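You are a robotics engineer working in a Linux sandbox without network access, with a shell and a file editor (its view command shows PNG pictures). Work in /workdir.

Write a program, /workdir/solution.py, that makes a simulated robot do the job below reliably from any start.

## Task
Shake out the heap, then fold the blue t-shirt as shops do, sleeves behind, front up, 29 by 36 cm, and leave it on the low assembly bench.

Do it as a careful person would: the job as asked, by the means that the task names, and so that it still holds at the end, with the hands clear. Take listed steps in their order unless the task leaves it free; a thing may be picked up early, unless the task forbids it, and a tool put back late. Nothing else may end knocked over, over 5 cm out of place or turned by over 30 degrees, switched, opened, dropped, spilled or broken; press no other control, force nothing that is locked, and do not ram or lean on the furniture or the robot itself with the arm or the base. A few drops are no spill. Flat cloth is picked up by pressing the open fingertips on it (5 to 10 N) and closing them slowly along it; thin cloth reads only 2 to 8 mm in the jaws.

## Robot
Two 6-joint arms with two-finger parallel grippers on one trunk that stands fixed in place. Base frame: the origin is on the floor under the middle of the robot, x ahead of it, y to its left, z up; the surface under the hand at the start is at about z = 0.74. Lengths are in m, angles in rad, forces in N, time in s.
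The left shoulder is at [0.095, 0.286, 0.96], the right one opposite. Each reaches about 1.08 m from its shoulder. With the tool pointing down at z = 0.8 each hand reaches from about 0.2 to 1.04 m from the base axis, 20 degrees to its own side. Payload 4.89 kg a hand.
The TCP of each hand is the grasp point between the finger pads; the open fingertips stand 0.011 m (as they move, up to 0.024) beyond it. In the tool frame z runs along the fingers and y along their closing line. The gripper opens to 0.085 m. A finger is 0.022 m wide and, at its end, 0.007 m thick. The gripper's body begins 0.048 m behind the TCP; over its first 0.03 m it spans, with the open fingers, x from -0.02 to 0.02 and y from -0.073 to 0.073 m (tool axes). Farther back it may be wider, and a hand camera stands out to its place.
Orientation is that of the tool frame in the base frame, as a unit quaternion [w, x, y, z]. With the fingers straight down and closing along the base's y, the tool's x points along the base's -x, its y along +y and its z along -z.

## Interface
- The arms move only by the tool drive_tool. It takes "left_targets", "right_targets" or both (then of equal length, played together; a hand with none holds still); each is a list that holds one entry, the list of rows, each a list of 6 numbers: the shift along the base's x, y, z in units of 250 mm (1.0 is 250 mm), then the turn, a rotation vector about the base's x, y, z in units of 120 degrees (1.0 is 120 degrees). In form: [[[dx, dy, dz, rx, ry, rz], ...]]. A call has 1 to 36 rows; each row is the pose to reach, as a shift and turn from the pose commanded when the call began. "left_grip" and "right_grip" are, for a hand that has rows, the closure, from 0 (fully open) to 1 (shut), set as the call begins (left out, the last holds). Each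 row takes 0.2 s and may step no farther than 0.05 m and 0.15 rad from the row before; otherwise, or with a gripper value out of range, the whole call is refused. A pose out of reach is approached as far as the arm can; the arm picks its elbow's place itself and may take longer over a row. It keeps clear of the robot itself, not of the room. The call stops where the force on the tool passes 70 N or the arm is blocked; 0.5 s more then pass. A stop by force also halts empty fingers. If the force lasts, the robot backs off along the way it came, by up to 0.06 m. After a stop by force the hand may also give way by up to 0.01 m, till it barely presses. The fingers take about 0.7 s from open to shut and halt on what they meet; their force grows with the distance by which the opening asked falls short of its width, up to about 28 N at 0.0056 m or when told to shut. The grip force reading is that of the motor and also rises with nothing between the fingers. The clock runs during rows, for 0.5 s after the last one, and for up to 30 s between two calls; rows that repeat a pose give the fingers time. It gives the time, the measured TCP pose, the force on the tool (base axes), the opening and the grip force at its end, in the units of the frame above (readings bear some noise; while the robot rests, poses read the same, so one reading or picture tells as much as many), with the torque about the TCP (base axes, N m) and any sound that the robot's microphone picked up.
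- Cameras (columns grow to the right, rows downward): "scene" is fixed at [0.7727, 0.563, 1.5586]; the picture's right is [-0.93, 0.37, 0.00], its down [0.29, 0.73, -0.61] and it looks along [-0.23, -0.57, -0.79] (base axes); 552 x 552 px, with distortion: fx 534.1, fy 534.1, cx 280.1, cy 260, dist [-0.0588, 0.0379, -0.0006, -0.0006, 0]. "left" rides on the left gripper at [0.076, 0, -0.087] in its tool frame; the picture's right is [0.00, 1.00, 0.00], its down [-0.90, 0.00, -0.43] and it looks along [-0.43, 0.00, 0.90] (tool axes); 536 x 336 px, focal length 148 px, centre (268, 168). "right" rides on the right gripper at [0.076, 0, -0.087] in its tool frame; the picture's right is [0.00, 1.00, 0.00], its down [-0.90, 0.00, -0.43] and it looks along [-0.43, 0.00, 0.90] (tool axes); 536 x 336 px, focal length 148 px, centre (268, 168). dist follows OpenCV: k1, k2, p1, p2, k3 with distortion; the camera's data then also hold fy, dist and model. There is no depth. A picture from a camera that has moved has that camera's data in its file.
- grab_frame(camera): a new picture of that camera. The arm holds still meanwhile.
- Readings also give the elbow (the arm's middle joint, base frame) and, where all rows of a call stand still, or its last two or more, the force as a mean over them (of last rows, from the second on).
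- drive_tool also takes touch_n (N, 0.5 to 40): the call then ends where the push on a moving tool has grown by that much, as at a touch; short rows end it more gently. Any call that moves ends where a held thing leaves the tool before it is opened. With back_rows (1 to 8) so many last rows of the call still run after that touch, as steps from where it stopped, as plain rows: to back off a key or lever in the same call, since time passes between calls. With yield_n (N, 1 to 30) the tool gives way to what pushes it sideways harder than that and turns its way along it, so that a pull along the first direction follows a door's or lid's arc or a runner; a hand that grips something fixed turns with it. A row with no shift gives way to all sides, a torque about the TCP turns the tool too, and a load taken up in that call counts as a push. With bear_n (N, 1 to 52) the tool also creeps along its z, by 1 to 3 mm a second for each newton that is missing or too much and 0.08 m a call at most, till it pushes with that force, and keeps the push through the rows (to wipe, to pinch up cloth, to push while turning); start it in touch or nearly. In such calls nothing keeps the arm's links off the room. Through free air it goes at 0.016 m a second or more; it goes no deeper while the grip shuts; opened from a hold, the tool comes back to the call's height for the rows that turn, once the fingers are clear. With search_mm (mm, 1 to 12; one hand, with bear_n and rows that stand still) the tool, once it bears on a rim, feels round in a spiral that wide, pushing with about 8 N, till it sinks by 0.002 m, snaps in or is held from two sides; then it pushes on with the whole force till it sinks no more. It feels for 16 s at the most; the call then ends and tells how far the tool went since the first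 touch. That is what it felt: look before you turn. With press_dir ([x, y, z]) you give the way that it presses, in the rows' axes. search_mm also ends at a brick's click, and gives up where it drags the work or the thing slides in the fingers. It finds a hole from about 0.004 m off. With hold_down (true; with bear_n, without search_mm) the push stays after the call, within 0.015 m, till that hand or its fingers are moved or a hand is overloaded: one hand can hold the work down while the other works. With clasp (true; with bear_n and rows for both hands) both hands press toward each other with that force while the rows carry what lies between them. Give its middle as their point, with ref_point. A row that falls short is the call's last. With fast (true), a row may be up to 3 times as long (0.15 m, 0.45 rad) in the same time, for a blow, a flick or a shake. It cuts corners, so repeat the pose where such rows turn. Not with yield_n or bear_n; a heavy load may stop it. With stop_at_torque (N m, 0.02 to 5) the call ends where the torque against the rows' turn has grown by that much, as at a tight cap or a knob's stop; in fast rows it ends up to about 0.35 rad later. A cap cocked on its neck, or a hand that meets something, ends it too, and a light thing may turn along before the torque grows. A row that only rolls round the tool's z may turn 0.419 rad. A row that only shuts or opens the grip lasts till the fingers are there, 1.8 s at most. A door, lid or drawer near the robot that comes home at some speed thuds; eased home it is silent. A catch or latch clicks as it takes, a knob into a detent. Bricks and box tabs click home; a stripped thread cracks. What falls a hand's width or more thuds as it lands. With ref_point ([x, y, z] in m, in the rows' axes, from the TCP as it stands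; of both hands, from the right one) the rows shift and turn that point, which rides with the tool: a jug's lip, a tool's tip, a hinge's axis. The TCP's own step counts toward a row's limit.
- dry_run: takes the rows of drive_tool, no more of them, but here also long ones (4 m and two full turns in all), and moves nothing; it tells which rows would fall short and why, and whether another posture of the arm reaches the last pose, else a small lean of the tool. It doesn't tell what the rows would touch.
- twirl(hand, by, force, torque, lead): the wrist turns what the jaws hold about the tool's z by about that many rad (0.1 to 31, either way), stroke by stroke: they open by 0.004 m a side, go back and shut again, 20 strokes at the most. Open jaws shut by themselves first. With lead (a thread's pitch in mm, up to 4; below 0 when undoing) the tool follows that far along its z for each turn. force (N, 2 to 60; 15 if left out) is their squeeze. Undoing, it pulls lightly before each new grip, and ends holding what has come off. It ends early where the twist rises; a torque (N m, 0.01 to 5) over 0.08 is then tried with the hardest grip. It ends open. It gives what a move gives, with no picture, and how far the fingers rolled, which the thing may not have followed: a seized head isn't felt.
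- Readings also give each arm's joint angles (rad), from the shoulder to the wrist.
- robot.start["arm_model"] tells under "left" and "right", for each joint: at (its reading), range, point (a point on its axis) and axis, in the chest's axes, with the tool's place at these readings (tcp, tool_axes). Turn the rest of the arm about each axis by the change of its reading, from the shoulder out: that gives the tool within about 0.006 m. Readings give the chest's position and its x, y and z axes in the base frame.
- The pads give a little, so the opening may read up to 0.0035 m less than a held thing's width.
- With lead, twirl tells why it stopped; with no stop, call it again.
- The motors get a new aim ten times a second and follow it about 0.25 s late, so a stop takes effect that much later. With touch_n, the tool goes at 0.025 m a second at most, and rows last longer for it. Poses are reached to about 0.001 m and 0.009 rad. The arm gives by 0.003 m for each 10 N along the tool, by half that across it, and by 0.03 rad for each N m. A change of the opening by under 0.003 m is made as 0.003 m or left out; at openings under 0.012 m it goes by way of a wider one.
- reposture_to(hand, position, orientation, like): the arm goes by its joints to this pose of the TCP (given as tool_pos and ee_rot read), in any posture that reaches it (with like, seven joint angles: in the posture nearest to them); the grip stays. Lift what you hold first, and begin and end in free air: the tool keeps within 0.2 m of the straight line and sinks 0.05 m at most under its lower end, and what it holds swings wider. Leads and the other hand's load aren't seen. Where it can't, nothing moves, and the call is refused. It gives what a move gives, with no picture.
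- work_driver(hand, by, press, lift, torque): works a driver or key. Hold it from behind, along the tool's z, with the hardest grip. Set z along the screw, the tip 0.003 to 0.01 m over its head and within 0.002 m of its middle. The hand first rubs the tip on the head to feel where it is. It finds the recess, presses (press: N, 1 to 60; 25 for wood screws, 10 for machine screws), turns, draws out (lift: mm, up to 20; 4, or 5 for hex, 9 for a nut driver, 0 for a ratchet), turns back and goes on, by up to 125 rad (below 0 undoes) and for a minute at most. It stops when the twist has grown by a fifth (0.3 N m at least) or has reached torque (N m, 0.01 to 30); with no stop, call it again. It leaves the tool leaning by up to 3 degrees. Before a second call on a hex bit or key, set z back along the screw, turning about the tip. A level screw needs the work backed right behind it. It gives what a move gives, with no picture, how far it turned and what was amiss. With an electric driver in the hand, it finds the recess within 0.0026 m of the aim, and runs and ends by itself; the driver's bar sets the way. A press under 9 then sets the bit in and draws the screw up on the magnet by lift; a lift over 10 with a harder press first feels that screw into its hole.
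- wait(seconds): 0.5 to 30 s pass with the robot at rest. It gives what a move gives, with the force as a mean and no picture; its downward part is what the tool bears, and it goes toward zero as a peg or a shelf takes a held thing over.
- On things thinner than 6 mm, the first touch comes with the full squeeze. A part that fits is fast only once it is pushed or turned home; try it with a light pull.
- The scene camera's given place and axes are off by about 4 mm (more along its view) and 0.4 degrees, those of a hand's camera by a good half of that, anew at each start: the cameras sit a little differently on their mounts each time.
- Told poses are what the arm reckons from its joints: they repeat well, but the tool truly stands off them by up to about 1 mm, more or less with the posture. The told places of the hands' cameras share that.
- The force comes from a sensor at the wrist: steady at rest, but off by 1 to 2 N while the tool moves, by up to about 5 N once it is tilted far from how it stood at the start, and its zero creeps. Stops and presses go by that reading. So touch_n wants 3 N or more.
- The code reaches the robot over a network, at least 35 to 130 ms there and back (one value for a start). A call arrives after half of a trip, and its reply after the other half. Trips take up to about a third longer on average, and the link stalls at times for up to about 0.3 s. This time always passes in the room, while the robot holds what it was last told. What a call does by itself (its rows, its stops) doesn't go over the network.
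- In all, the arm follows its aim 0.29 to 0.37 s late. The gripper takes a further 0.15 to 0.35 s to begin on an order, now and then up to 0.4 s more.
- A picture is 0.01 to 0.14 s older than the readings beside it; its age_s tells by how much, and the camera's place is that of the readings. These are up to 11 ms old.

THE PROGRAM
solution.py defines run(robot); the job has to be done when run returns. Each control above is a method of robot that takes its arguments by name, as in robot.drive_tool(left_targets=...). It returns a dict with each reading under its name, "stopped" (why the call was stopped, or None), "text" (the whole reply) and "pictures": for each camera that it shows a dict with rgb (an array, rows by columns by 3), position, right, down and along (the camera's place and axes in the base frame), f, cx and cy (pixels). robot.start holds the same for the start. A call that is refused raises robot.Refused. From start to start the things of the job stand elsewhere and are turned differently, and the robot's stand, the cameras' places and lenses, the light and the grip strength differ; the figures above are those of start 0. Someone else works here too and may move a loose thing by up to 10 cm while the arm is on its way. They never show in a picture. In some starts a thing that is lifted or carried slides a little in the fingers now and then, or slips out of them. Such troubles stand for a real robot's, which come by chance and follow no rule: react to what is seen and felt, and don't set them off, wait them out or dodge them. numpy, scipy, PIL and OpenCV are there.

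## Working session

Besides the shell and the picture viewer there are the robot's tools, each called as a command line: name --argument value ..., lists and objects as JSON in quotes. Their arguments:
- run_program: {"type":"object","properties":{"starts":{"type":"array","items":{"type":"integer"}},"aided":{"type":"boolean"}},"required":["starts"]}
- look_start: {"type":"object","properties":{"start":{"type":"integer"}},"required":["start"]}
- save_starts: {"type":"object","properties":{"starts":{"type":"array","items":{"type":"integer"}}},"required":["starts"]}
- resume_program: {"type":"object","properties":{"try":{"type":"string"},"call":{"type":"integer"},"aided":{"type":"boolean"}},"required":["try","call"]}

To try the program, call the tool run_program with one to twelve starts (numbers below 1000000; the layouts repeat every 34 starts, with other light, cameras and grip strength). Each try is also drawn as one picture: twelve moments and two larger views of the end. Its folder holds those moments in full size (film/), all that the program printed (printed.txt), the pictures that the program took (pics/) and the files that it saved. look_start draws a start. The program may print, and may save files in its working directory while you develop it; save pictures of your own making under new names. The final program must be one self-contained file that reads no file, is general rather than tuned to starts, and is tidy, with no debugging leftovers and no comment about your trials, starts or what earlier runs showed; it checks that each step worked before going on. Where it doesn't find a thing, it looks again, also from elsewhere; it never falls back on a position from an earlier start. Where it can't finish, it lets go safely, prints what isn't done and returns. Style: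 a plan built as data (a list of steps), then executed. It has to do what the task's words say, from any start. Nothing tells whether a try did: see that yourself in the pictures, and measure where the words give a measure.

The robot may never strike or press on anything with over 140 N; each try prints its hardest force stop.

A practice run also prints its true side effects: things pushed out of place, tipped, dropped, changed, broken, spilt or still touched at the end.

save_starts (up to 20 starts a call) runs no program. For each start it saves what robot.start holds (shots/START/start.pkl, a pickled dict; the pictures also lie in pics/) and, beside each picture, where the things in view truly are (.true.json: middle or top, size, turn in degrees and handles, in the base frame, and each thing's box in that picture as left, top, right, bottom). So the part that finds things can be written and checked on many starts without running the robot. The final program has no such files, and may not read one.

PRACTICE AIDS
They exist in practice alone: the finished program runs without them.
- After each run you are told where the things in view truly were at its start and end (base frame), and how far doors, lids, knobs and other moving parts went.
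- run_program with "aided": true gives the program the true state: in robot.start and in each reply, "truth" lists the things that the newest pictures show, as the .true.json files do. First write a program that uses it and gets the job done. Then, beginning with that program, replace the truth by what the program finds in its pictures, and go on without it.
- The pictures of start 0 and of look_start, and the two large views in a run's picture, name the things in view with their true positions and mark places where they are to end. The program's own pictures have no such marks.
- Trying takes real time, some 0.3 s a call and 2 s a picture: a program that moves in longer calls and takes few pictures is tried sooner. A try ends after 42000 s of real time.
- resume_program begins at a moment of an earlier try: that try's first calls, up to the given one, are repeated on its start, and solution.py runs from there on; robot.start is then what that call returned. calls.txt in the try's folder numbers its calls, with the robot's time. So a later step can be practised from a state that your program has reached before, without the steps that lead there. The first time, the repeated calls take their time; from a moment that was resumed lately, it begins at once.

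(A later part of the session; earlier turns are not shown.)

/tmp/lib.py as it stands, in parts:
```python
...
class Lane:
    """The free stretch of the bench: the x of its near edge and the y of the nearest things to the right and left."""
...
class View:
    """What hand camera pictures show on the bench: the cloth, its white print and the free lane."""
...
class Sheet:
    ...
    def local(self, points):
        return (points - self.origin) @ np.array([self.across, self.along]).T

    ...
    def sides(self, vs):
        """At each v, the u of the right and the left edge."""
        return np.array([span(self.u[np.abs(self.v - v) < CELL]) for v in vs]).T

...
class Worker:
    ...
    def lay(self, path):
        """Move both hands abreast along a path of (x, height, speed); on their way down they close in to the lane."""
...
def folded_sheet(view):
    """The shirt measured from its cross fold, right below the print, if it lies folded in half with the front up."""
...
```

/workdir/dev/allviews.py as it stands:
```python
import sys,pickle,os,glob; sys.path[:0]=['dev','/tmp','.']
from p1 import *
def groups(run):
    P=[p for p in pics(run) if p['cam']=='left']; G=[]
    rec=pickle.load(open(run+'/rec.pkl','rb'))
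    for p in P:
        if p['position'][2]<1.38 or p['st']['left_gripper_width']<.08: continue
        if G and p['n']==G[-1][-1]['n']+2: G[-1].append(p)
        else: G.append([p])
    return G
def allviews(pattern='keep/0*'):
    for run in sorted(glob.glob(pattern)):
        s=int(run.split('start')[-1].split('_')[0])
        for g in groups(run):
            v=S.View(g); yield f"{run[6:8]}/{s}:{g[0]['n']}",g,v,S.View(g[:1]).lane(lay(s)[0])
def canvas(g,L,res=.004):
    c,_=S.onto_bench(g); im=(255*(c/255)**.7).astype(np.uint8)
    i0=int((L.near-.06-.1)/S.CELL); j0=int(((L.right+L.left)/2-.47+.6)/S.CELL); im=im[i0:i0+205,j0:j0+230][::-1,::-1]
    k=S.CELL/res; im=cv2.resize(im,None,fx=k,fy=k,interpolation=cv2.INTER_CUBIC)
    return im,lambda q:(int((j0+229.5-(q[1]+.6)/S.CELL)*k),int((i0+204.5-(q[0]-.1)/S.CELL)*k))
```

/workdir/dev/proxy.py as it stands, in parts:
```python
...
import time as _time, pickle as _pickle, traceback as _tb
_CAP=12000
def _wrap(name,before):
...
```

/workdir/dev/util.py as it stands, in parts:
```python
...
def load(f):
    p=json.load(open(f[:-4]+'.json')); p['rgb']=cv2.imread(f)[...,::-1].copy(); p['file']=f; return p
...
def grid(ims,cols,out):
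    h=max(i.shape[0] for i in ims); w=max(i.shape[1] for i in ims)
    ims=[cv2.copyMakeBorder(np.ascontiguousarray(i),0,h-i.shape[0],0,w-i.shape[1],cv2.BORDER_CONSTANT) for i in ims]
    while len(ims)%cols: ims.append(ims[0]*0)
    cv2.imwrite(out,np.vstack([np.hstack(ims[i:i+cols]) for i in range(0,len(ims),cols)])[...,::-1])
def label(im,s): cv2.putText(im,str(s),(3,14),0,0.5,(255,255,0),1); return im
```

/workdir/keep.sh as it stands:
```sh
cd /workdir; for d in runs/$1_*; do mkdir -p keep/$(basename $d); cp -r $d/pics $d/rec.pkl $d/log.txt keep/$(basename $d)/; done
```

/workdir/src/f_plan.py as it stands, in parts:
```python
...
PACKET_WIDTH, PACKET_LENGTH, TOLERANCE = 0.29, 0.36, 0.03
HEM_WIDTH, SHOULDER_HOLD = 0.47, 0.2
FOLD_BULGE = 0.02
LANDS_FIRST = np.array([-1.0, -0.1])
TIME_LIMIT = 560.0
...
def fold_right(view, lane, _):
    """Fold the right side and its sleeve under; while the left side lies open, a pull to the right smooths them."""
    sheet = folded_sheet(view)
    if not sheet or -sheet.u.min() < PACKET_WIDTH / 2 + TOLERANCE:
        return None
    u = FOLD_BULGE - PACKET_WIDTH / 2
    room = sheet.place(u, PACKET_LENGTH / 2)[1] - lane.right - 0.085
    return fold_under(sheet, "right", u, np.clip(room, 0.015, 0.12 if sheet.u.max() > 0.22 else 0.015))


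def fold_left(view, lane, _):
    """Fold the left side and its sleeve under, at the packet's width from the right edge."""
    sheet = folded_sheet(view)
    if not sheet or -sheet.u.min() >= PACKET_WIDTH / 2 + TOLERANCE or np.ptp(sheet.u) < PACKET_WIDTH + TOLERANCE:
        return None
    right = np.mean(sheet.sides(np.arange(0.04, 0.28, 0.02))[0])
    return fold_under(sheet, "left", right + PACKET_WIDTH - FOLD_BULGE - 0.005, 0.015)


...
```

View /workdir/v/a.png

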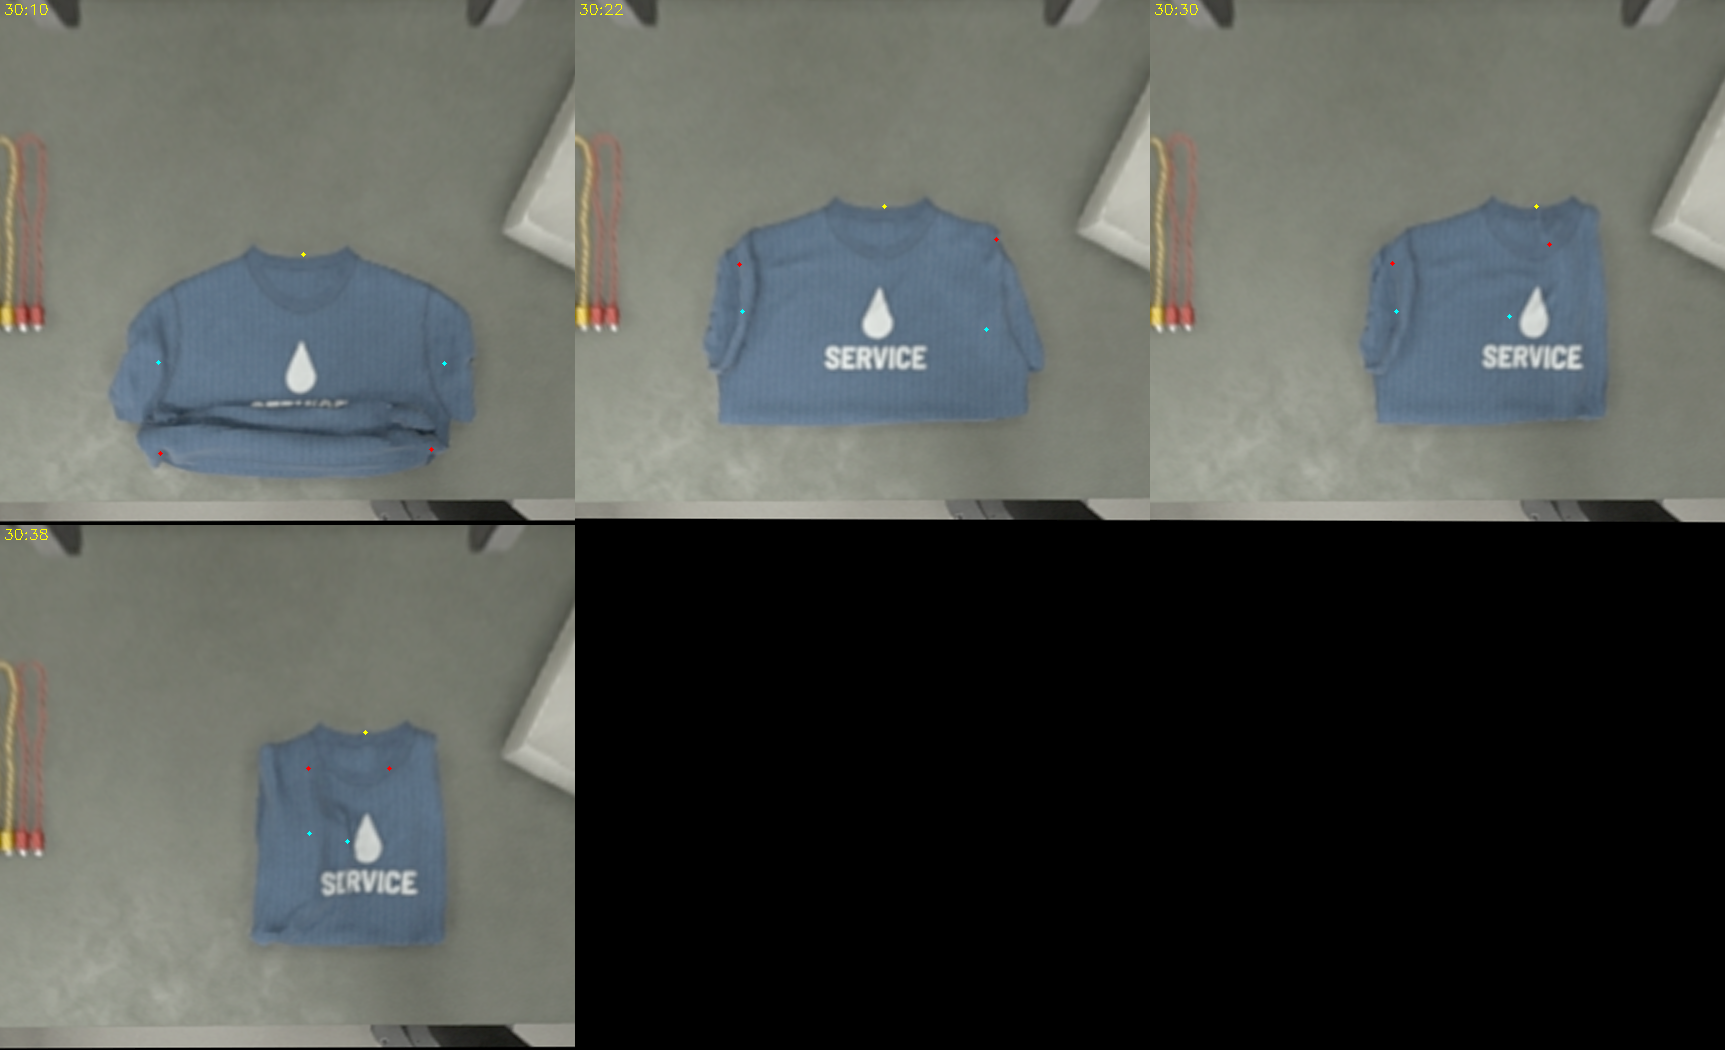

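View /workdir/runs/015_start30/film.png

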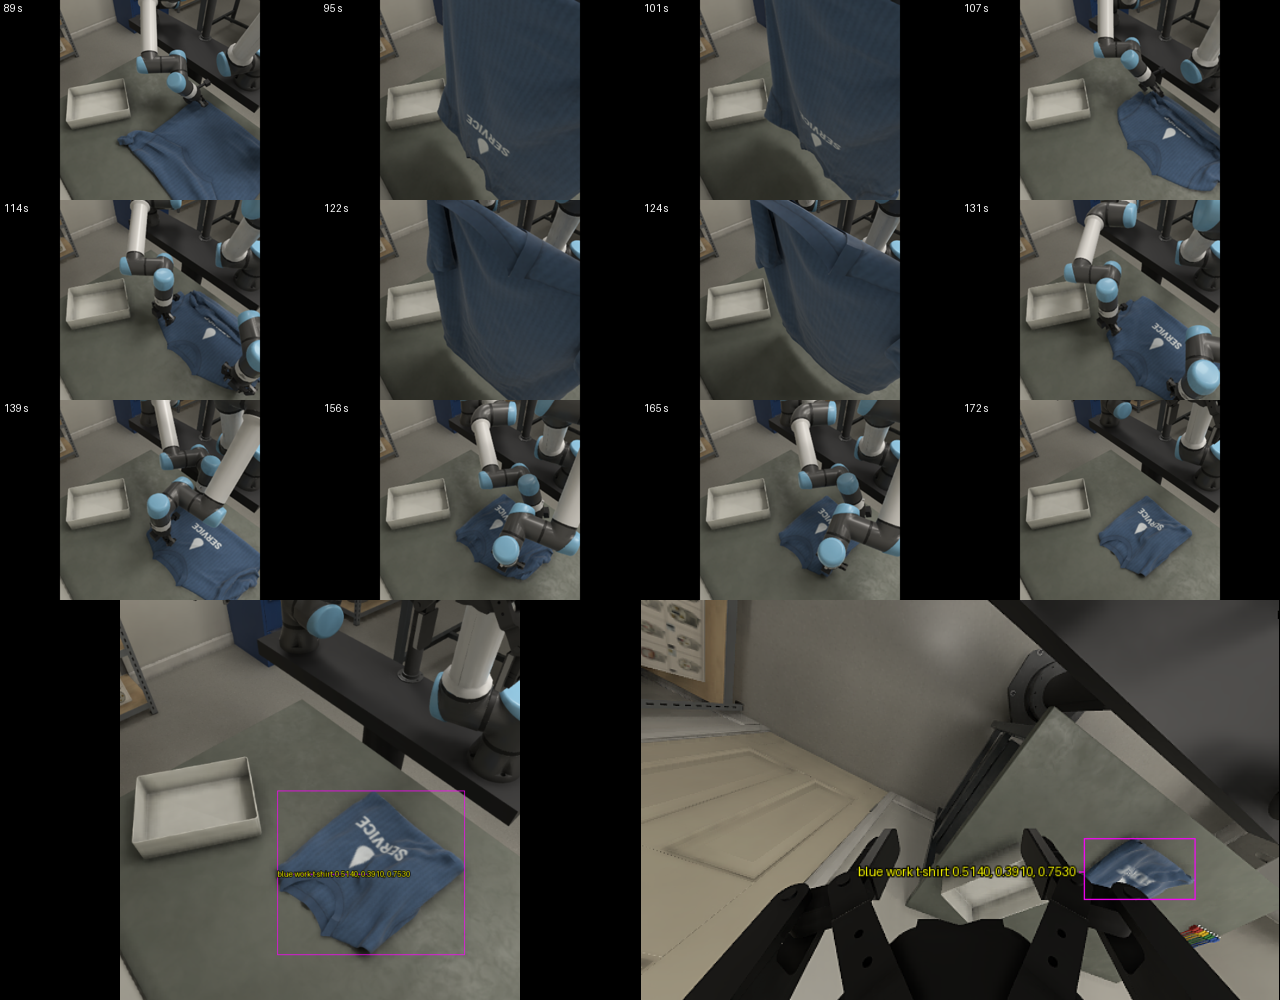

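```bash
cd /workdir; cat > dev/m1.py <<'E'
from allviews import *
import re
for run in sorted(glob.glob(sys.argv[1])):
    prev=None
    rec={n:(name,kw,res) for n,name,kw,res in pickle.load(open(run+'/rec.pkl','rb'))}
    for g in groups(run):
        v=S.View(g); sh=v.area>.07 and S.folded_sheet(v)
        if not sh: continue
        r,l=sh.sides(np.array([.04,.12,.2,.27])); t=g[0]['truth']
        s=f"{run[5:]}:{g[0]['n']} len {sh.length:.3f} printv {sh.local(v.print)[1]:.3f} R{r.round(3)} L{l.round(3)} ptp {np.ptp(sh.u):.3f} fill {v.area/np.ptp(sh.u)/np.ptp(sh.v):.2f}"
        if t: c=np.array(t['corners'])[:,:2]; s+=f" true {np.linalg.norm(c-np.roll(c,1,0),axis=1).round(3)} top {t['top_z']-.74:.3f}"
        n=g[-1]['n']
        if n+4 in rec and 'right_tool_pos' in rec[n+1][2]:
            P=lambda k:np.mean([sh.local(np.array(rec[k][2][h+'_tool_pos'][:2]))[0] for h in S.HANDS])
            s+=f" | pinch {P(n+1):.3f} drag {P(n+4)-P(n+1):.3f}"
        print(s)
E
python3 dev/m1.py 'keep/01[25]*'
```

```text
012_start1:64 len 0.351 printv 0.111 R[-0.203 -0.228 -0.216 -0.221] L[0.235 0.219 0.194 0.165] ptp 0.468 fill 0.84 true [0.311 0.328 0.299 0.435] top 0.054 | pinch -0.130 drag -0.096
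012_start1:72 len 0.353 printv 0.109 R[-0.144 -0.151 -0.149 -0.132] L[0.243 0.229 0.206 0.171] ptp 0.395 fill 0.85 true [0.305 0.271 0.297 0.391] top 0.051 | pinch 0.122 drag 0.016
012_start1:80 len 0.347 printv 0.106 R[-0.18  -0.182 -0.168 -0.15 ] L[0.123 0.137 0.132 0.13 ] ptp 0.322 fill 0.89 true [0.318 0.246 0.292 0.284] top 0.051 | pinch -0.130 drag -0.016
012_start1:88 len 0.351 printv 0.110 R[-0.165 -0.169 -0.161 -0.145] L[0.15  0.15  0.146 0.138] ptp 0.320 fill 0.91 true [0.323 0.245 0.293 0.294] top 0.051
012_start12:45 len 0.345 printv 0.124 R[-0.237 -0.273 -0.273 -0.217] L[0.205 0.253 0.237 0.205] ptp 0.532 fill 0.85 true [0.239 0.422 0.241 0.474] top 0.047 | pinch -0.129 drag -0.109
012_start12:53 len 0.356 printv 0.122 R[-0.138 -0.143 -0.144 -0.149] L[0.208 0.259 0.242 0.213] ptp 0.408 fill 0.87 true [0.244 0.329 0.32  0.357] top 0.042 | pinch 0.128 drag 0.015
012_start12:61 len 0.353 printv 0.122 R[-0.145 -0.149 -0.149 -0.157] L[0.133 0.145 0.149 0.153] ptp 0.308 fill 0.94 true [0.313 0.273 0.318 0.233] top 0.041
012_start16:62 len 0.338 printv 0.133 R[-0.227 -0.219 -0.203 -0.187] L[0.239 0.239 0.219 0.203] ptp 0.476 fill 0.86 true [0.273 0.336 0.28  0.443] top 0.047 | pinch -0.129 drag -0.089
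012_start16:70 len 0.344 printv 0.131 R[-0.171 -0.166 -0.16  -0.155] L[0.235 0.24  0.218 0.199] ptp 0.434 fill 0.84 true [0.325 0.263 0.383 0.286] top 0.050 | pinch -0.130 drag -0.016
012_start16:78 len 0.341 printv 0.132 R[-0.166 -0.175 -0.168 -0.144] L[0.236 0.251 0.218 0.206] ptp 0.432 fill 0.85 true [0.287 0.311 0.252 0.385] top 0.045 | pinch 0.102 drag 0.014
012_start30:60 len 0.358 printv 0.089 R[-0.218 -0.307 -0.268 -0.217] L[0.226 0.237 0.253 0.259] ptp 0.564 fill 0.78 true [0.266 0.541 0.286 0.425] top 0.045 | pinch -0.129 drag -0.122
012_start30:68 len 0.345 printv 0.088 R[-0.126 -0.144 -0.158 -0.128] L[0.233 0.243 0.254 0.263] ptp 0.419 fill 0.84 true [0.267 0.329 0.341 0.35 ] top 0.052
015_start30:10 len 0.366 printv 0.168 R[-0.23  -0.278 -0.278 -0.262] L[0.252 0.304 0.28  0.256] ptp 0.580 fill 0.82 true [0.248 0.467 0.223 0.51 ] top 0.065 | pinch 0.002 drag -0.000
015_start30:22 len 0.360 printv 0.127 R[-0.24  -0.267 -0.243 -0.214] L[0.251 0.268 0.26  0.245] ptp 0.543 fill 0.84 true [0.271 0.488 0.305 0.428] top 0.040 | pinch -0.126 drag -0.107
015_start30:30 len 0.356 printv 0.125 R[-0.114 -0.118 -0.123 -0.118] L[0.257 0.276 0.26  0.252] ptp 0.398 fill 0.89 true [0.273 0.355 0.333 0.355] top 0.038 | pinch 0.145 drag 0.015
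015_start30:38 len 0.355 printv 0.125 R[-0.118 -0.124 -0.121 -0.114] L[0.188 0.182 0.181 0.172] ptp 0.311 fill 0.93 true [0.292 0.3   0.326 0.281] top 0.043
```

```bash
cd /workdir; python3 - <<'E'
p='src/f_plan.py'; s=open(p).read()
s=s.replace("FOLD_BULGE = 0.02\n",'FOLD_BULGES = {"right": 0.007, "left": 0.033}\n')
s=s.replace("u = FOLD_BULGE - PACKET_WIDTH / 2",'u = FOLD_BULGES["right"] - PACKET_WIDTH / 2')
s=s.replace("right + PACKET_WIDTH - FOLD_BULGE - 0.005",'right + PACKET_WIDTH - FOLD_BULGES["left"]')
open(p,'w').write(s)
E
sed -i 's/_CAP=12000/_CAP=16500/' dev/proxy.py; sh build.sh; python3 dev/mock1.py 0 29; cp -r src src_016
```

```text
0 [ 0.24 -0.11  0.73] heap>shake_out 32 dia1>d_sleeves 19 dia2>d_sleeves 19 hem3>shoulders 20 hem3b>shoulders 20 T>shoulders 20 colF>d_in_half 18 colB>d_in_half 18 nocol>read_body 20 halfN>old_right 12 rightN>fold_left 12 halfF>old_right 12 rightF>fold_left 12
29 [0.34 0.11 0.93] heap>shake_out 32 dia1>d_sleeves 19 dia2>d_sleeves 20 hem3>draw_hem 10 hem3b>shake_out 33 T>shoulders 20 colF>d_in_half 18 colB>d_in_half 18 nocol>shake_out 33 halfN>old_right 12 rightN>fold_left 12 halfF>old_right 13 rightF>fold_left 12
cpu 9.864261627197266
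```

run_program --starts '[34,36,44,51,55,43,54,60,37,48,63,42]' --aided true

```text
start 34: the program ran to its end; ended at 291 s after 137 calls; force stops 0; side effects: none; picture: runs/016_start34/film.png
truly, at the start (base frame, m): low assembly bench top [0.635, 0.28, 0.74], turned -90.0 degrees; blue work t-shirt middle [0.496, 0.188, 0.785], its own corners (two of the hem, then the upper outer ends) [[0.396, 0.233, 0.742], [0.431, 0.213, 0.742], [0.399, 0.085, 0.755], [0.41, 0.143, 0.742]], the middle of its top edge [0.563, 0.169, 0.807], 13% lying open; white laundry tote middle [0.613, -0.222, 0.777], turned 177.0 degrees
truly, at the end (base frame, m): low assembly bench top [0.635, 0.28, 0.74], turned -90.0 degrees; blue work t-shirt middle [0.475, 0.124, 0.758], its own corners (two of the hem, then the upper outer ends) [[0.431, 0.015, 0.742], [0.31, 0.149, 0.742], [0.479, 0.216, 0.741], [0.415, 0.032, 0.745]], the middle of its top edge [0.427, 0.147, 0.792], 23% lying open; white laundry tote middle [0.613, -0.222, 0.777], turned 177.0 degrees
2 s: shake out the heap
52 s: spread the shoulders
78 s: spread the body again
107 s: spread the shoulders
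135 s: spread the body again
165 s: spread the sleeves
199 s: spread the shoulders
228 s: fold the hem half behind
255 s: fold the right side behind
274 s: fold the left side behind
Done: the shirt lies folded, front up, 28 by 32 cm.

start 36: the program ran to its end; ended at 319 s after 159 calls; force stops 0; side effects: none; picture: runs/016_start36/film.png
truly, at the start (base frame, m): low assembly bench top [0.635, 0.38, 0.74], turned -90.0 degrees; blue work t-shirt middle [0.496, 0.288, 0.785], its own corners (two of the hem, then the upper outer ends) [[0.396, 0.333, 0.742], [0.431, 0.313, 0.742], [0.399, 0.185, 0.755], [0.41, 0.243, 0.742]], the middle of its top edge [0.563, 0.269, 0.807], 13% lying open; white laundry tote middle [0.537, -0.112, 0.777], turned -173.0 degrees; red plug middle [0.524, 0.838, 0.747], turned -90.0 degrees; red plug middle [0.524, 0.862, 0.747], turned -90.0 degrees
truly, at the end (base frame, m): low assembly bench top [0.635, 0.38, 0.74], turned -90.0 degrees; blue work t-shirt middle [0.473, 0.237, 0.758], its own corners (two of the hem, then the upper outer ends) [[0.43, 0.128, 0.749], [0.336, 0.255, 0.742], [0.434, 0.345, 0.741], [0.453, 0.133, 0.751]], the middle of its top edge [0.44, 0.241, 0.774], 22% lying open; white laundry tote middle [0.537, -0.112, 0.777], turned -173.0 degrees
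2 s: shake out the heap
50 s: draw the hem within reach
65 s: shake out the heap
112 s: draw the hem within reach
125 s: spread the shoulders
150 s: spread the body again
180 s: spread the shoulders
204 s: spread the body again
234 s: spread the shoulders
260 s: fold the hem half behind
287 s: fold the right side behind
302 s: fold the left side behind
Done: the shirt lies folded, front up, 28 by 32 cm.

start 44: the program ran to its end; ended at 410 s after 187 calls; force stops 0; side effects: work tee is still touched; picture: runs/016_start44/film.png
truly, at the start (base frame, m): low assembly bench top [0.635, 0.48, 0.74], turned -90.0 degrees; blue work t-shirt middle [0.496, 0.388, 0.785], its own corners (two of the hem, then the upper outer ends) [[0.396, 0.433, 0.742], [0.431, 0.413, 0.742], [0.399, 0.285, 0.755], [0.41, 0.343, 0.742]], the middle of its top edge [0.563, 0.369, 0.807], 13% lying open; white laundry tote middle [0.674, -0.027, 0.777], turned 161.0 degrees
truly, at the end (base frame, m): low assembly bench top [0.635, 0.48, 0.74], turned -90.0 degrees; blue work t-shirt middle [0.485, 0.351, 0.759], its own corners (two of the hem, then the upper outer ends) [[0.42, 0.246, 0.742], [0.459, 0.462, 0.742], [0.499, 0.411, 0.754], [0.454, 0.285, 0.742]], the middle of its top edge [0.436, 0.383, 0.793], 20% lying open
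2 s: shake out the heap
47 s: draw the hem within reach
61 s: spread the shoulders
92 s: fold the hem half behind
119 s: fold the right side behind
138 s: fold the left side behind
159 s: shake out the heap
  broken off: the place to pinch is out of reach
184 s: shake out the heap
  broken off: the end of the trail is not in view
211 s: shake out the heap
  broken off: the place to pinch is out of reach
240 s: shake out the heap
289 s: spread the sleeves
317 s: spread the shoulders
345 s: fold the hem half behind
373 s: fold the right side behind
393 s: fold the left side behind
CRASH e
    self.readings = self.robot.drive_tool(**options)
                    ~~~~~~~~~~~~~~~~~~~~~^^^^^^^^^^^
  File "solution.py", line 921, in call
    if _time.time()-s.t0>_CAP: raise KeyError('real time cap')
                               ^^^^^^^^^^^^^^^^^^^^^^^^^^^^^^^
KeyError: 'real time cap'

start 51: the program ran to its end; ended at 392 s after 175 calls; force stops 0; side effects: none; picture: runs/016_start51/film.png
truly, at the start (base frame, m): low assembly bench top [0.685, 0.28, 0.74], turned -90.0 degrees; blue work t-shirt middle [0.546, 0.188, 0.785], its own corners (two of the hem, then the upper outer ends) [[0.446, 0.233, 0.742], [0.481, 0.213, 0.742], [0.449, 0.085, 0.755], [0.46, 0.143, 0.742]], the middle of its top edge [0.613, 0.169, 0.807], 13% lying open; white laundry tote middle [0.768, -0.204, 0.777], turned -157.0 degrees; red plug middle [0.574, 0.738, 0.747], turned -90.0 degrees; red plug middle [0.574, 0.762, 0.747], turned -90.0 degrees; yellow plug middle [0.574, 0.785, 0.747], turned -90.0 degrees; red lead middle [0.731, 0.75, 0.743]; yellow plug middle [0.574, 0.809, 0.747], turned -90.0 degrees; green plug middle [0.574, 0.832, 0.747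], turned -90.0 degrees; yellow lead middle [0.731, 0.798, 0.743]
truly, at the end (base frame, m): low assembly bench top [0.685, 0.28, 0.74], turned -90.0 degrees; blue work t-shirt middle [0.524, 0.177, 0.757], its own corners (two of the hem, then the upper outer ends) [[0.473, 0.064, 0.742], [0.371, 0.209, 0.742], [0.48, 0.196, 0.741], [0.472, 0.08, 0.749]], the middle of its top edge [0.49, 0.194, 0.791], 23% lying open
2 s: shake out the heap
50 s: spread the sleeves
80 s: spread the shoulders
107 s: fold the hem half behind
134 s: fold the right side behind
152 s: fold the left side behind
171 s: shake out the heap
220 s: shake out the heap
271 s: spread the sleeves
301 s: spread the shoulders
331 s: fold the hem half behind
356 s: fold the right side behind
373 s: fold the left side behind
Done: the shirt lies folded, front up, 29 by 32 cm.

start 55: the program ran to its end; ended at 175 s after 77 calls; force stops 0; side effects: none; picture: runs/016_start55/film.png
truly, at the start (base frame, m): low assembly bench top [0.685, 0.28, 0.74], turned -90.0 degrees; blue work t-shirt middle [0.546, 0.188, 0.785], its own corners (two of the hem, then the upper outer ends) [[0.446, 0.233, 0.742], [0.481, 0.213, 0.742], [0.449, 0.085, 0.755], [0.46, 0.143, 0.742]], the middle of its top edge [0.613, 0.169, 0.807], 13% lying open; white laundry tote middle [0.76, -0.174, 0.777], turned -157.0 degrees; red plug middle [0.574, 0.738, 0.747], turned -90.0 degrees; red plug middle [0.574, 0.762, 0.747], turned -90.0 degrees; yellow plug middle [0.574, 0.785, 0.747], turned -90.0 degrees; yellow plug middle [0.574, 0.809, 0.747], turned -90.0 degrees; red lead middle [0.731, 0.75, 0.743]
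truly, at the end (base frame, m): low assembly bench top [0.685, 0.28, 0.74], turned -90.0 degrees; blue work t-shirt middle [0.514, 0.219, 0.758], its own corners (two of the hem, then the upper outer ends) [[0.474, 0.107, 0.742], [0.382, 0.283, 0.741], [0.543, 0.263, 0.753], [0.468, 0.133, 0.752]], the middle of its top edge [0.474, 0.24, 0.79], 21% lying open
2 s: shake out the heap
54 s: spread the sleeves
85 s: spread the shoulders
113 s: fold the hem half behind
137 s: fold the right side behind
156 s: fold the left side behind
Done: the shirt lies folded, front up, 27 by 33 cm.

start 43: the program ran to its end; ended at 364 s after 174 calls; force stops 0; side effects: none; picture: runs/016_start43/film.png
truly, at the start (base frame, m): low assembly bench top [0.685, 0.28, 0.74], turned -90.0 degrees; blue work t-shirt middle [0.542, 0.197, 0.785], its own corners (two of the hem, then the upper outer ends) [[0.413, 0.197, 0.746], [0.551, 0.221, 0.742], [0.44, 0.075, 0.741], [0.464, 0.261, 0.741]], the middle of its top edge [0.672, 0.169, 0.745], 13% lying open; white laundry tote middle [0.606, -0.235, 0.777], turned -159.0 degrees
truly, at the end (base frame, m): low assembly bench top [0.685, 0.28, 0.74], turned -90.0 degrees; blue work t-shirt middle [0.525, 0.094, 0.755], its own corners (two of the hem, then the upper outer ends) [[0.545, -0.067, 0.742], [0.372, 0.105, 0.742], [0.474, 0.155, 0.742], [0.437, 0.067, 0.746]], the middle of its top edge [0.362, 0.109, 0.745], 24% lying open; white laundry tote middle [0.606, -0.235, 0.777], turned -159.0 degrees
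2 s: shake out the heap
50 s: spread the sleeves
78 s: spread the shoulders
107 s: fold the hem half behind
130 s: fold the right side behind
149 s: fold the right side behind
164 s: fold the left side behind
183 s: shake out the heap
228 s: spread the sleeves
257 s: spread the shoulders
286 s: fold the hem half behind
312 s: fold the right side behind
331 s: fold the right side behind
348 s: fold the left side behind
Done: the shirt lies folded, front up, 29 by 34 cm.

start 54: the program ran to its end; ended at 410 s after 181 calls; force stops 0; side effects: work tee is still touched; picture: runs/016_start54/film.png
truly, at the start (base frame, m): low assembly bench top [0.735, 0.38, 0.74], turned -90.0 degrees; blue work t-shirt middle [0.592, 0.297, 0.785], its own corners (two of the hem, then the upper outer ends) [[0.463, 0.297, 0.746], [0.601, 0.321, 0.742], [0.49, 0.175, 0.741], [0.514, 0.361, 0.741]], the middle of its top edge [0.722, 0.269, 0.745], 13% lying open; white laundry tote middle [0.697, -0.109, 0.777], turned 158.0 degrees
truly, at the end (base frame, m): low assembly bench top [0.735, 0.38, 0.74], turned -90.0 degrees; blue work t-shirt middle [0.569, 0.372, 0.749], its own corners (two of the hem, then the upper outer ends) [[0.399, 0.167, 0.742], [0.424, 0.619, 0.757], [0.59, 0.568, 0.768], [0.604, 0.214, 0.765]], the middle of its top edge [0.526, 0.352, 0.75], 43% lying open; white laundry tote middle [0.697, -0.109, 0.777], turned 158.0 degrees
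1 s: shake out the heap
56 s: spread the sleeves
87 s: spread the shoulders
115 s: fold the hem half behind
141 s: fold the right side behind
156 s: fold the left side behind
174 s: shake out the heap
224 s: draw the hem within reach
240 s: spread the shoulders
  broken off: a hand does not get to its place
265 s: shake out the heap
316 s: spread the sleeves
345 s: spread the shoulders
373 s: fold the hem half behind
400 s: fold the right side behind
CRASH e
    self.readings = self.robot.drive_tool(**options)
                    ~~~~~~~~~~~~~~~~~~~~~^^^^^^^^^^^
  File "solution.py", line 921, in call
    if _time.time()-s.t0>_CAP: raise KeyError('real time cap')
                               ^^^^^^^^^^^^^^^^^^^^^^^^^^^^^^^
KeyError: 'real time cap'

start 60: the program ran to its end; ended at 427 s after 192 calls; force stops 0; side effects: work tee is still touched; picture: runs/016_start60/film.png
truly, at the start (base frame, m): low assembly bench top [0.685, 0.38, 0.74], turned -90.0 degrees; blue work t-shirt middle [0.542, 0.297, 0.785], its own corners (two of the hem, then the upper outer ends) [[0.413, 0.297, 0.746], [0.551, 0.321, 0.742], [0.44, 0.175, 0.741], [0.464, 0.361, 0.741]], the middle of its top edge [0.672, 0.269, 0.745], 13% lying open; white laundry tote middle [0.651, -0.072, 0.777], turned -165.0 degrees
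truly, at the end (base frame, m): low assembly bench top [0.685, 0.38, 0.74], turned -90.0 degrees; blue work t-shirt middle [0.292, 0.38, 1.158], its own corners (two of the hem, then the upper outer ends) [[0.301, 0.661, 1.181], [0.285, 0.627, 1.047], [0.355, 0.182, 1.054], [0.28, 0.208, 1.124]], the middle of its top edge [0.285, 0.209, 1.307], 19% lying open
2 s: shake out the heap
47 s: spread the sleeves
72 s: spread the shoulders
100 s: fold the hem half behind
125 s: fold the right side behind
144 s: fold the left side behind
164 s: shake out the heap
212 s: shake out the heap
263 s: spread the sleeves
292 s: spread the shoulders
323 s: fold the hem half behind
350 s: fold the right side behind
369 s: shake out the heap
  broken off: the end of the trail is not in view
397 s: shake out the heap
CRASH e
    self.readings = self.robot.drive_tool(**options)
                    ~~~~~~~~~~~~~~~~~~~~~^^^^^^^^^^^
  File "solution.py", line 921, in call
    if _time.time()-s.t0>_CAP: raise KeyError('real time cap')
                               ^^^^^^^^^^^^^^^^^^^^^^^^^^^^^^^
KeyError: 'real time cap'

start 37: the program ran to its end; ended at 164 s after 81 calls; force stops 0; side effects: none; picture: runs/016_start37/film.png
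truly, at the start (base frame, m): low assembly bench top [0.635, 0.38, 0.74], turned -90.0 degrees; blue work t-shirt middle [0.494, 0.272, 0.785], its own corners (two of the hem, then the upper outer ends) [[0.594, 0.227, 0.742], [0.559, 0.247, 0.742], [0.591, 0.375, 0.755], [0.58, 0.317, 0.742]], the middle of its top edge [0.427, 0.291, 0.807], 12% lying open; white laundry tote middle [0.524, -0.147, 0.777], turned 178.0 degrees; red plug middle [0.524, 0.838, 0.747], turned -90.0 degrees; red plug middle [0.524, 0.862, 0.747], turned -90.0 degrees; yellow plug middle [0.524, 0.885, 0.747], turned -90.0 degrees; red lead middle [0.681, 0.85, 0.743]; yellow plug middle [0.524, 0.909, 0.747], turned -90.0 degrees
truly, at the end (base frame, m): low assembly bench top [0.635, 0.38, 0.74], turned -90.0 degrees; blue work t-shirt middle [0.547, 0.204, 0.755], its own corners (two of the hem, then the upper outer ends) [[0.707, 0.24, 0.741], [0.682, 0.152, 0.742], [0.559, 0.216, 0.741], [0.542, 0.249, 0.741]], the middle of its top edge [0.72, 0.197, 0.743], 25% lying open; white laundry tote middle [0.524, -0.147, 0.777], turned 178.0 degrees
2 s: shake out the heap
48 s: spread the sleeves
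80 s: spread the shoulders
108 s: fold the hem half behind
133 s: fold the right side behind
148 s: fold the left side behind
Done: the shirt lies folded, front up, 28 by 35 cm.

start 48: the program ran to its end; ended at 419 s after 199 calls; force stops 0; side effects: work tee is still touched; picture: runs/016_start48/film.png
truly, at the start (base frame, m): low assembly bench top [0.635, 0.38, 0.74], turned -90.0 degrees; blue work t-shirt middle [0.494, 0.272, 0.785], its own corners (two of the hem, then the upper outer ends) [[0.594, 0.227, 0.742], [0.559, 0.247, 0.742], [0.591, 0.375, 0.755], [0.58, 0.317, 0.742]], the middle of its top edge [0.427, 0.291, 0.807], 12% lying open; white laundry tote middle [0.621, -0.113, 0.777], turned 164.0 degrees; red plug middle [0.524, 0.838, 0.747], turned -90.0 degrees; red plug middle [0.524, 0.862, 0.747], turned -90.0 degrees
truly, at the end (base frame, m): low assembly bench top [0.635, 0.38, 0.74], turned -90.0 degrees; blue work t-shirt middle [0.3, 0.457, 1.271], its own corners (two of the hem, then the upper outer ends) [[0.37, 0.665, 1.151], [0.261, 0.584, 1.202], [0.294, 0.183, 1.363], [0.288, 0.684, 1.369]], the middle of its top edge [0.243, 0.36, 1.217], 18% lying open
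2 s: shake out the heap
47 s: spread the sleeves
75 s: draw the hem within reach
90 s: spread the shoulders
117 s: shake out the heap
163 s: spread the sleeves
192 s: spread the shoulders
218 s: fold the hem half behind
244 s: fold the right side behind
263 s: fold the left side behind
282 s: shake out the heap
331 s: spread the shoulders
  broken off: a hand does not get to its place
358 s: shake out the heap
404 s: spread the sleeves
CRASH e
    self.readings = self.robot.drive_tool(**options)
                    ~~~~~~~~~~~~~~~~~~~~~^^^^^^^^^^^
  File "solution.py", line 921, in call
    if _time.time()-s.t0>_CAP: raise KeyError('real time cap')
                               ^^^^^^^^^^^^^^^^^^^^^^^^^^^^^^^
KeyError: 'real time cap'

start 63: the program ran to its end; ended at 424 s after 196 calls; force stops 0; side effects: work tee is still touched; picture: runs/016_start63/film.png
truly, at the start (base frame, m): low assembly bench top [0.735, 0.48, 0.74], turned -90.0 degrees; blue work t-shirt middle [0.594, 0.372, 0.785], its own corners (two of the hem, then the upper outer ends) [[0.694, 0.327, 0.742], [0.659, 0.347, 0.742], [0.691, 0.475, 0.755], [0.68, 0.417, 0.742]], the middle of its top edge [0.527, 0.391, 0.807], 12% lying open; white laundry tote middle [0.709, -0.023, 0.777], turned -166.0 degrees
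truly, at the end (base frame, m): low assembly bench top [0.735, 0.48, 0.74], turned -90.0 degrees; blue work t-shirt middle [0.542, 0.676, 0.869], its own corners (two of the hem, then the upper outer ends) [[0.487, 0.599, 0.777], [0.547, 0.567, 0.742], [0.543, 0.495, 0.741], [0.543, 0.685, 1.024]], the middle of its top edge [0.52, 0.66, 0.814], 13% lying open; red plug middle [0.624, 0.938, 0.747], turned -90.0 degrees
2 s: shake out the heap
48 s: spread the sleeves
73 s: spread the shoulders
101 s: fold the hem half behind
126 s: shake out the heap
173 s: spread the sleeves
204 s: spread the shoulders
228 s: fold the hem half behind
254 s: fold the right side behind
273 s: fold the left side behind
293 s: shake out the heap
340 s: shake out the heap
  broken off: the end of the trail is not in view
369 s: spread the shoulders
  broken off: a hand does not get to its place
394 s: shake out the heap
CRASH e
    self.readings = self.robot.drive_tool(**options)
                    ~~~~~~~~~~~~~~~~~~~~~^^^^^^^^^^^
  File "solution.py", line 921, in call
    if _time.time()-s.t0>_CAP: raise KeyError('real time cap')
                               ^^^^^^^^^^^^^^^^^^^^^^^^^^^^^^^
KeyError: 'real time cap'

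start 42: the program ran to its end; ended at 176 s after 77 calls; force stops 0; side effects: none; picture: runs/016_start42/film.png
truly, at the start (base frame, m): low assembly bench top [0.635, 0.38, 0.74], turned -90.0 degrees; blue work t-shirt middle [0.494, 0.272, 0.785], its own corners (two of the hem, then the upper outer ends) [[0.594, 0.227, 0.742], [0.559, 0.247, 0.742], [0.591, 0.375, 0.755], [0.58, 0.317, 0.742]], the middle of its top edge [0.427, 0.291, 0.807], 12% lying open; white laundry tote middle [0.682, -0.086, 0.777], turned 179.0 degrees
truly, at the end (base frame, m): low assembly bench top [0.635, 0.38, 0.74], turned -90.0 degrees; blue work t-shirt middle [0.543, 0.258, 0.752], its own corners (two of the hem, then the upper outer ends) [[0.682, 0.286, 0.744], [0.681, 0.221, 0.743], [0.551, 0.242, 0.749], [0.54, 0.281, 0.76]], the middle of its top edge [0.719, 0.281, 0.747], 27% lying open
2 s: shake out the heap
51 s: spread the sleeves
80 s: spread the shoulders
109 s: fold the hem half behind
137 s: fold the right side behind
156 s: fold the left side behind
Done: the shirt lies folded, front up, 28 by 35 cm.
```

```bash
cd /workdir; sh keep.sh 016; cat > dev/s2.py <<'E'
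"""survey views of runs: python3 dev/s2.py out cols res run[:n,n..]..."""
from allviews import *
ims=[]
for a in sys.argv[4:]:
    r,_,o=a.partition(':'); only=[int(x) for x in o.split(',')] if o else None
    run='keep/'+r; s=int(run.split('start')[-1]); L=S.Lane(*lay(s))
    for g in groups(run):
        if only and g[0]['n'] not in only or g[0]['n']==2 and not only: continue
        im,f=canvas(g,L,float(sys.argv[3])); im=np.ascontiguousarray(im); t=g[0]['truth']
        if t:
            for q,c in zip(t['own_corners']+[t['neck']],[(255,0,0)]*2+[(0,255,255)]*2+[(255,255,0)]): cv2.circle(im,f(q),2,c,-1)
        ims.append(label(im,f"{s}:{g[0]['n']}"))
grid(ims,int(sys.argv[2]),sys.argv[1]); print(len(ims))
E
python3 dev/s2.py v/a.png 8 0.0038 016_start{34,36,44,55}; python3 dev/s2.py v/b.png 8 0.0038 016_start{51,43,54,37}; python3 dev/s2.py v/c.png 8 0.0038 016_start{60,48,63,42}
```

```text
42
46
45
```

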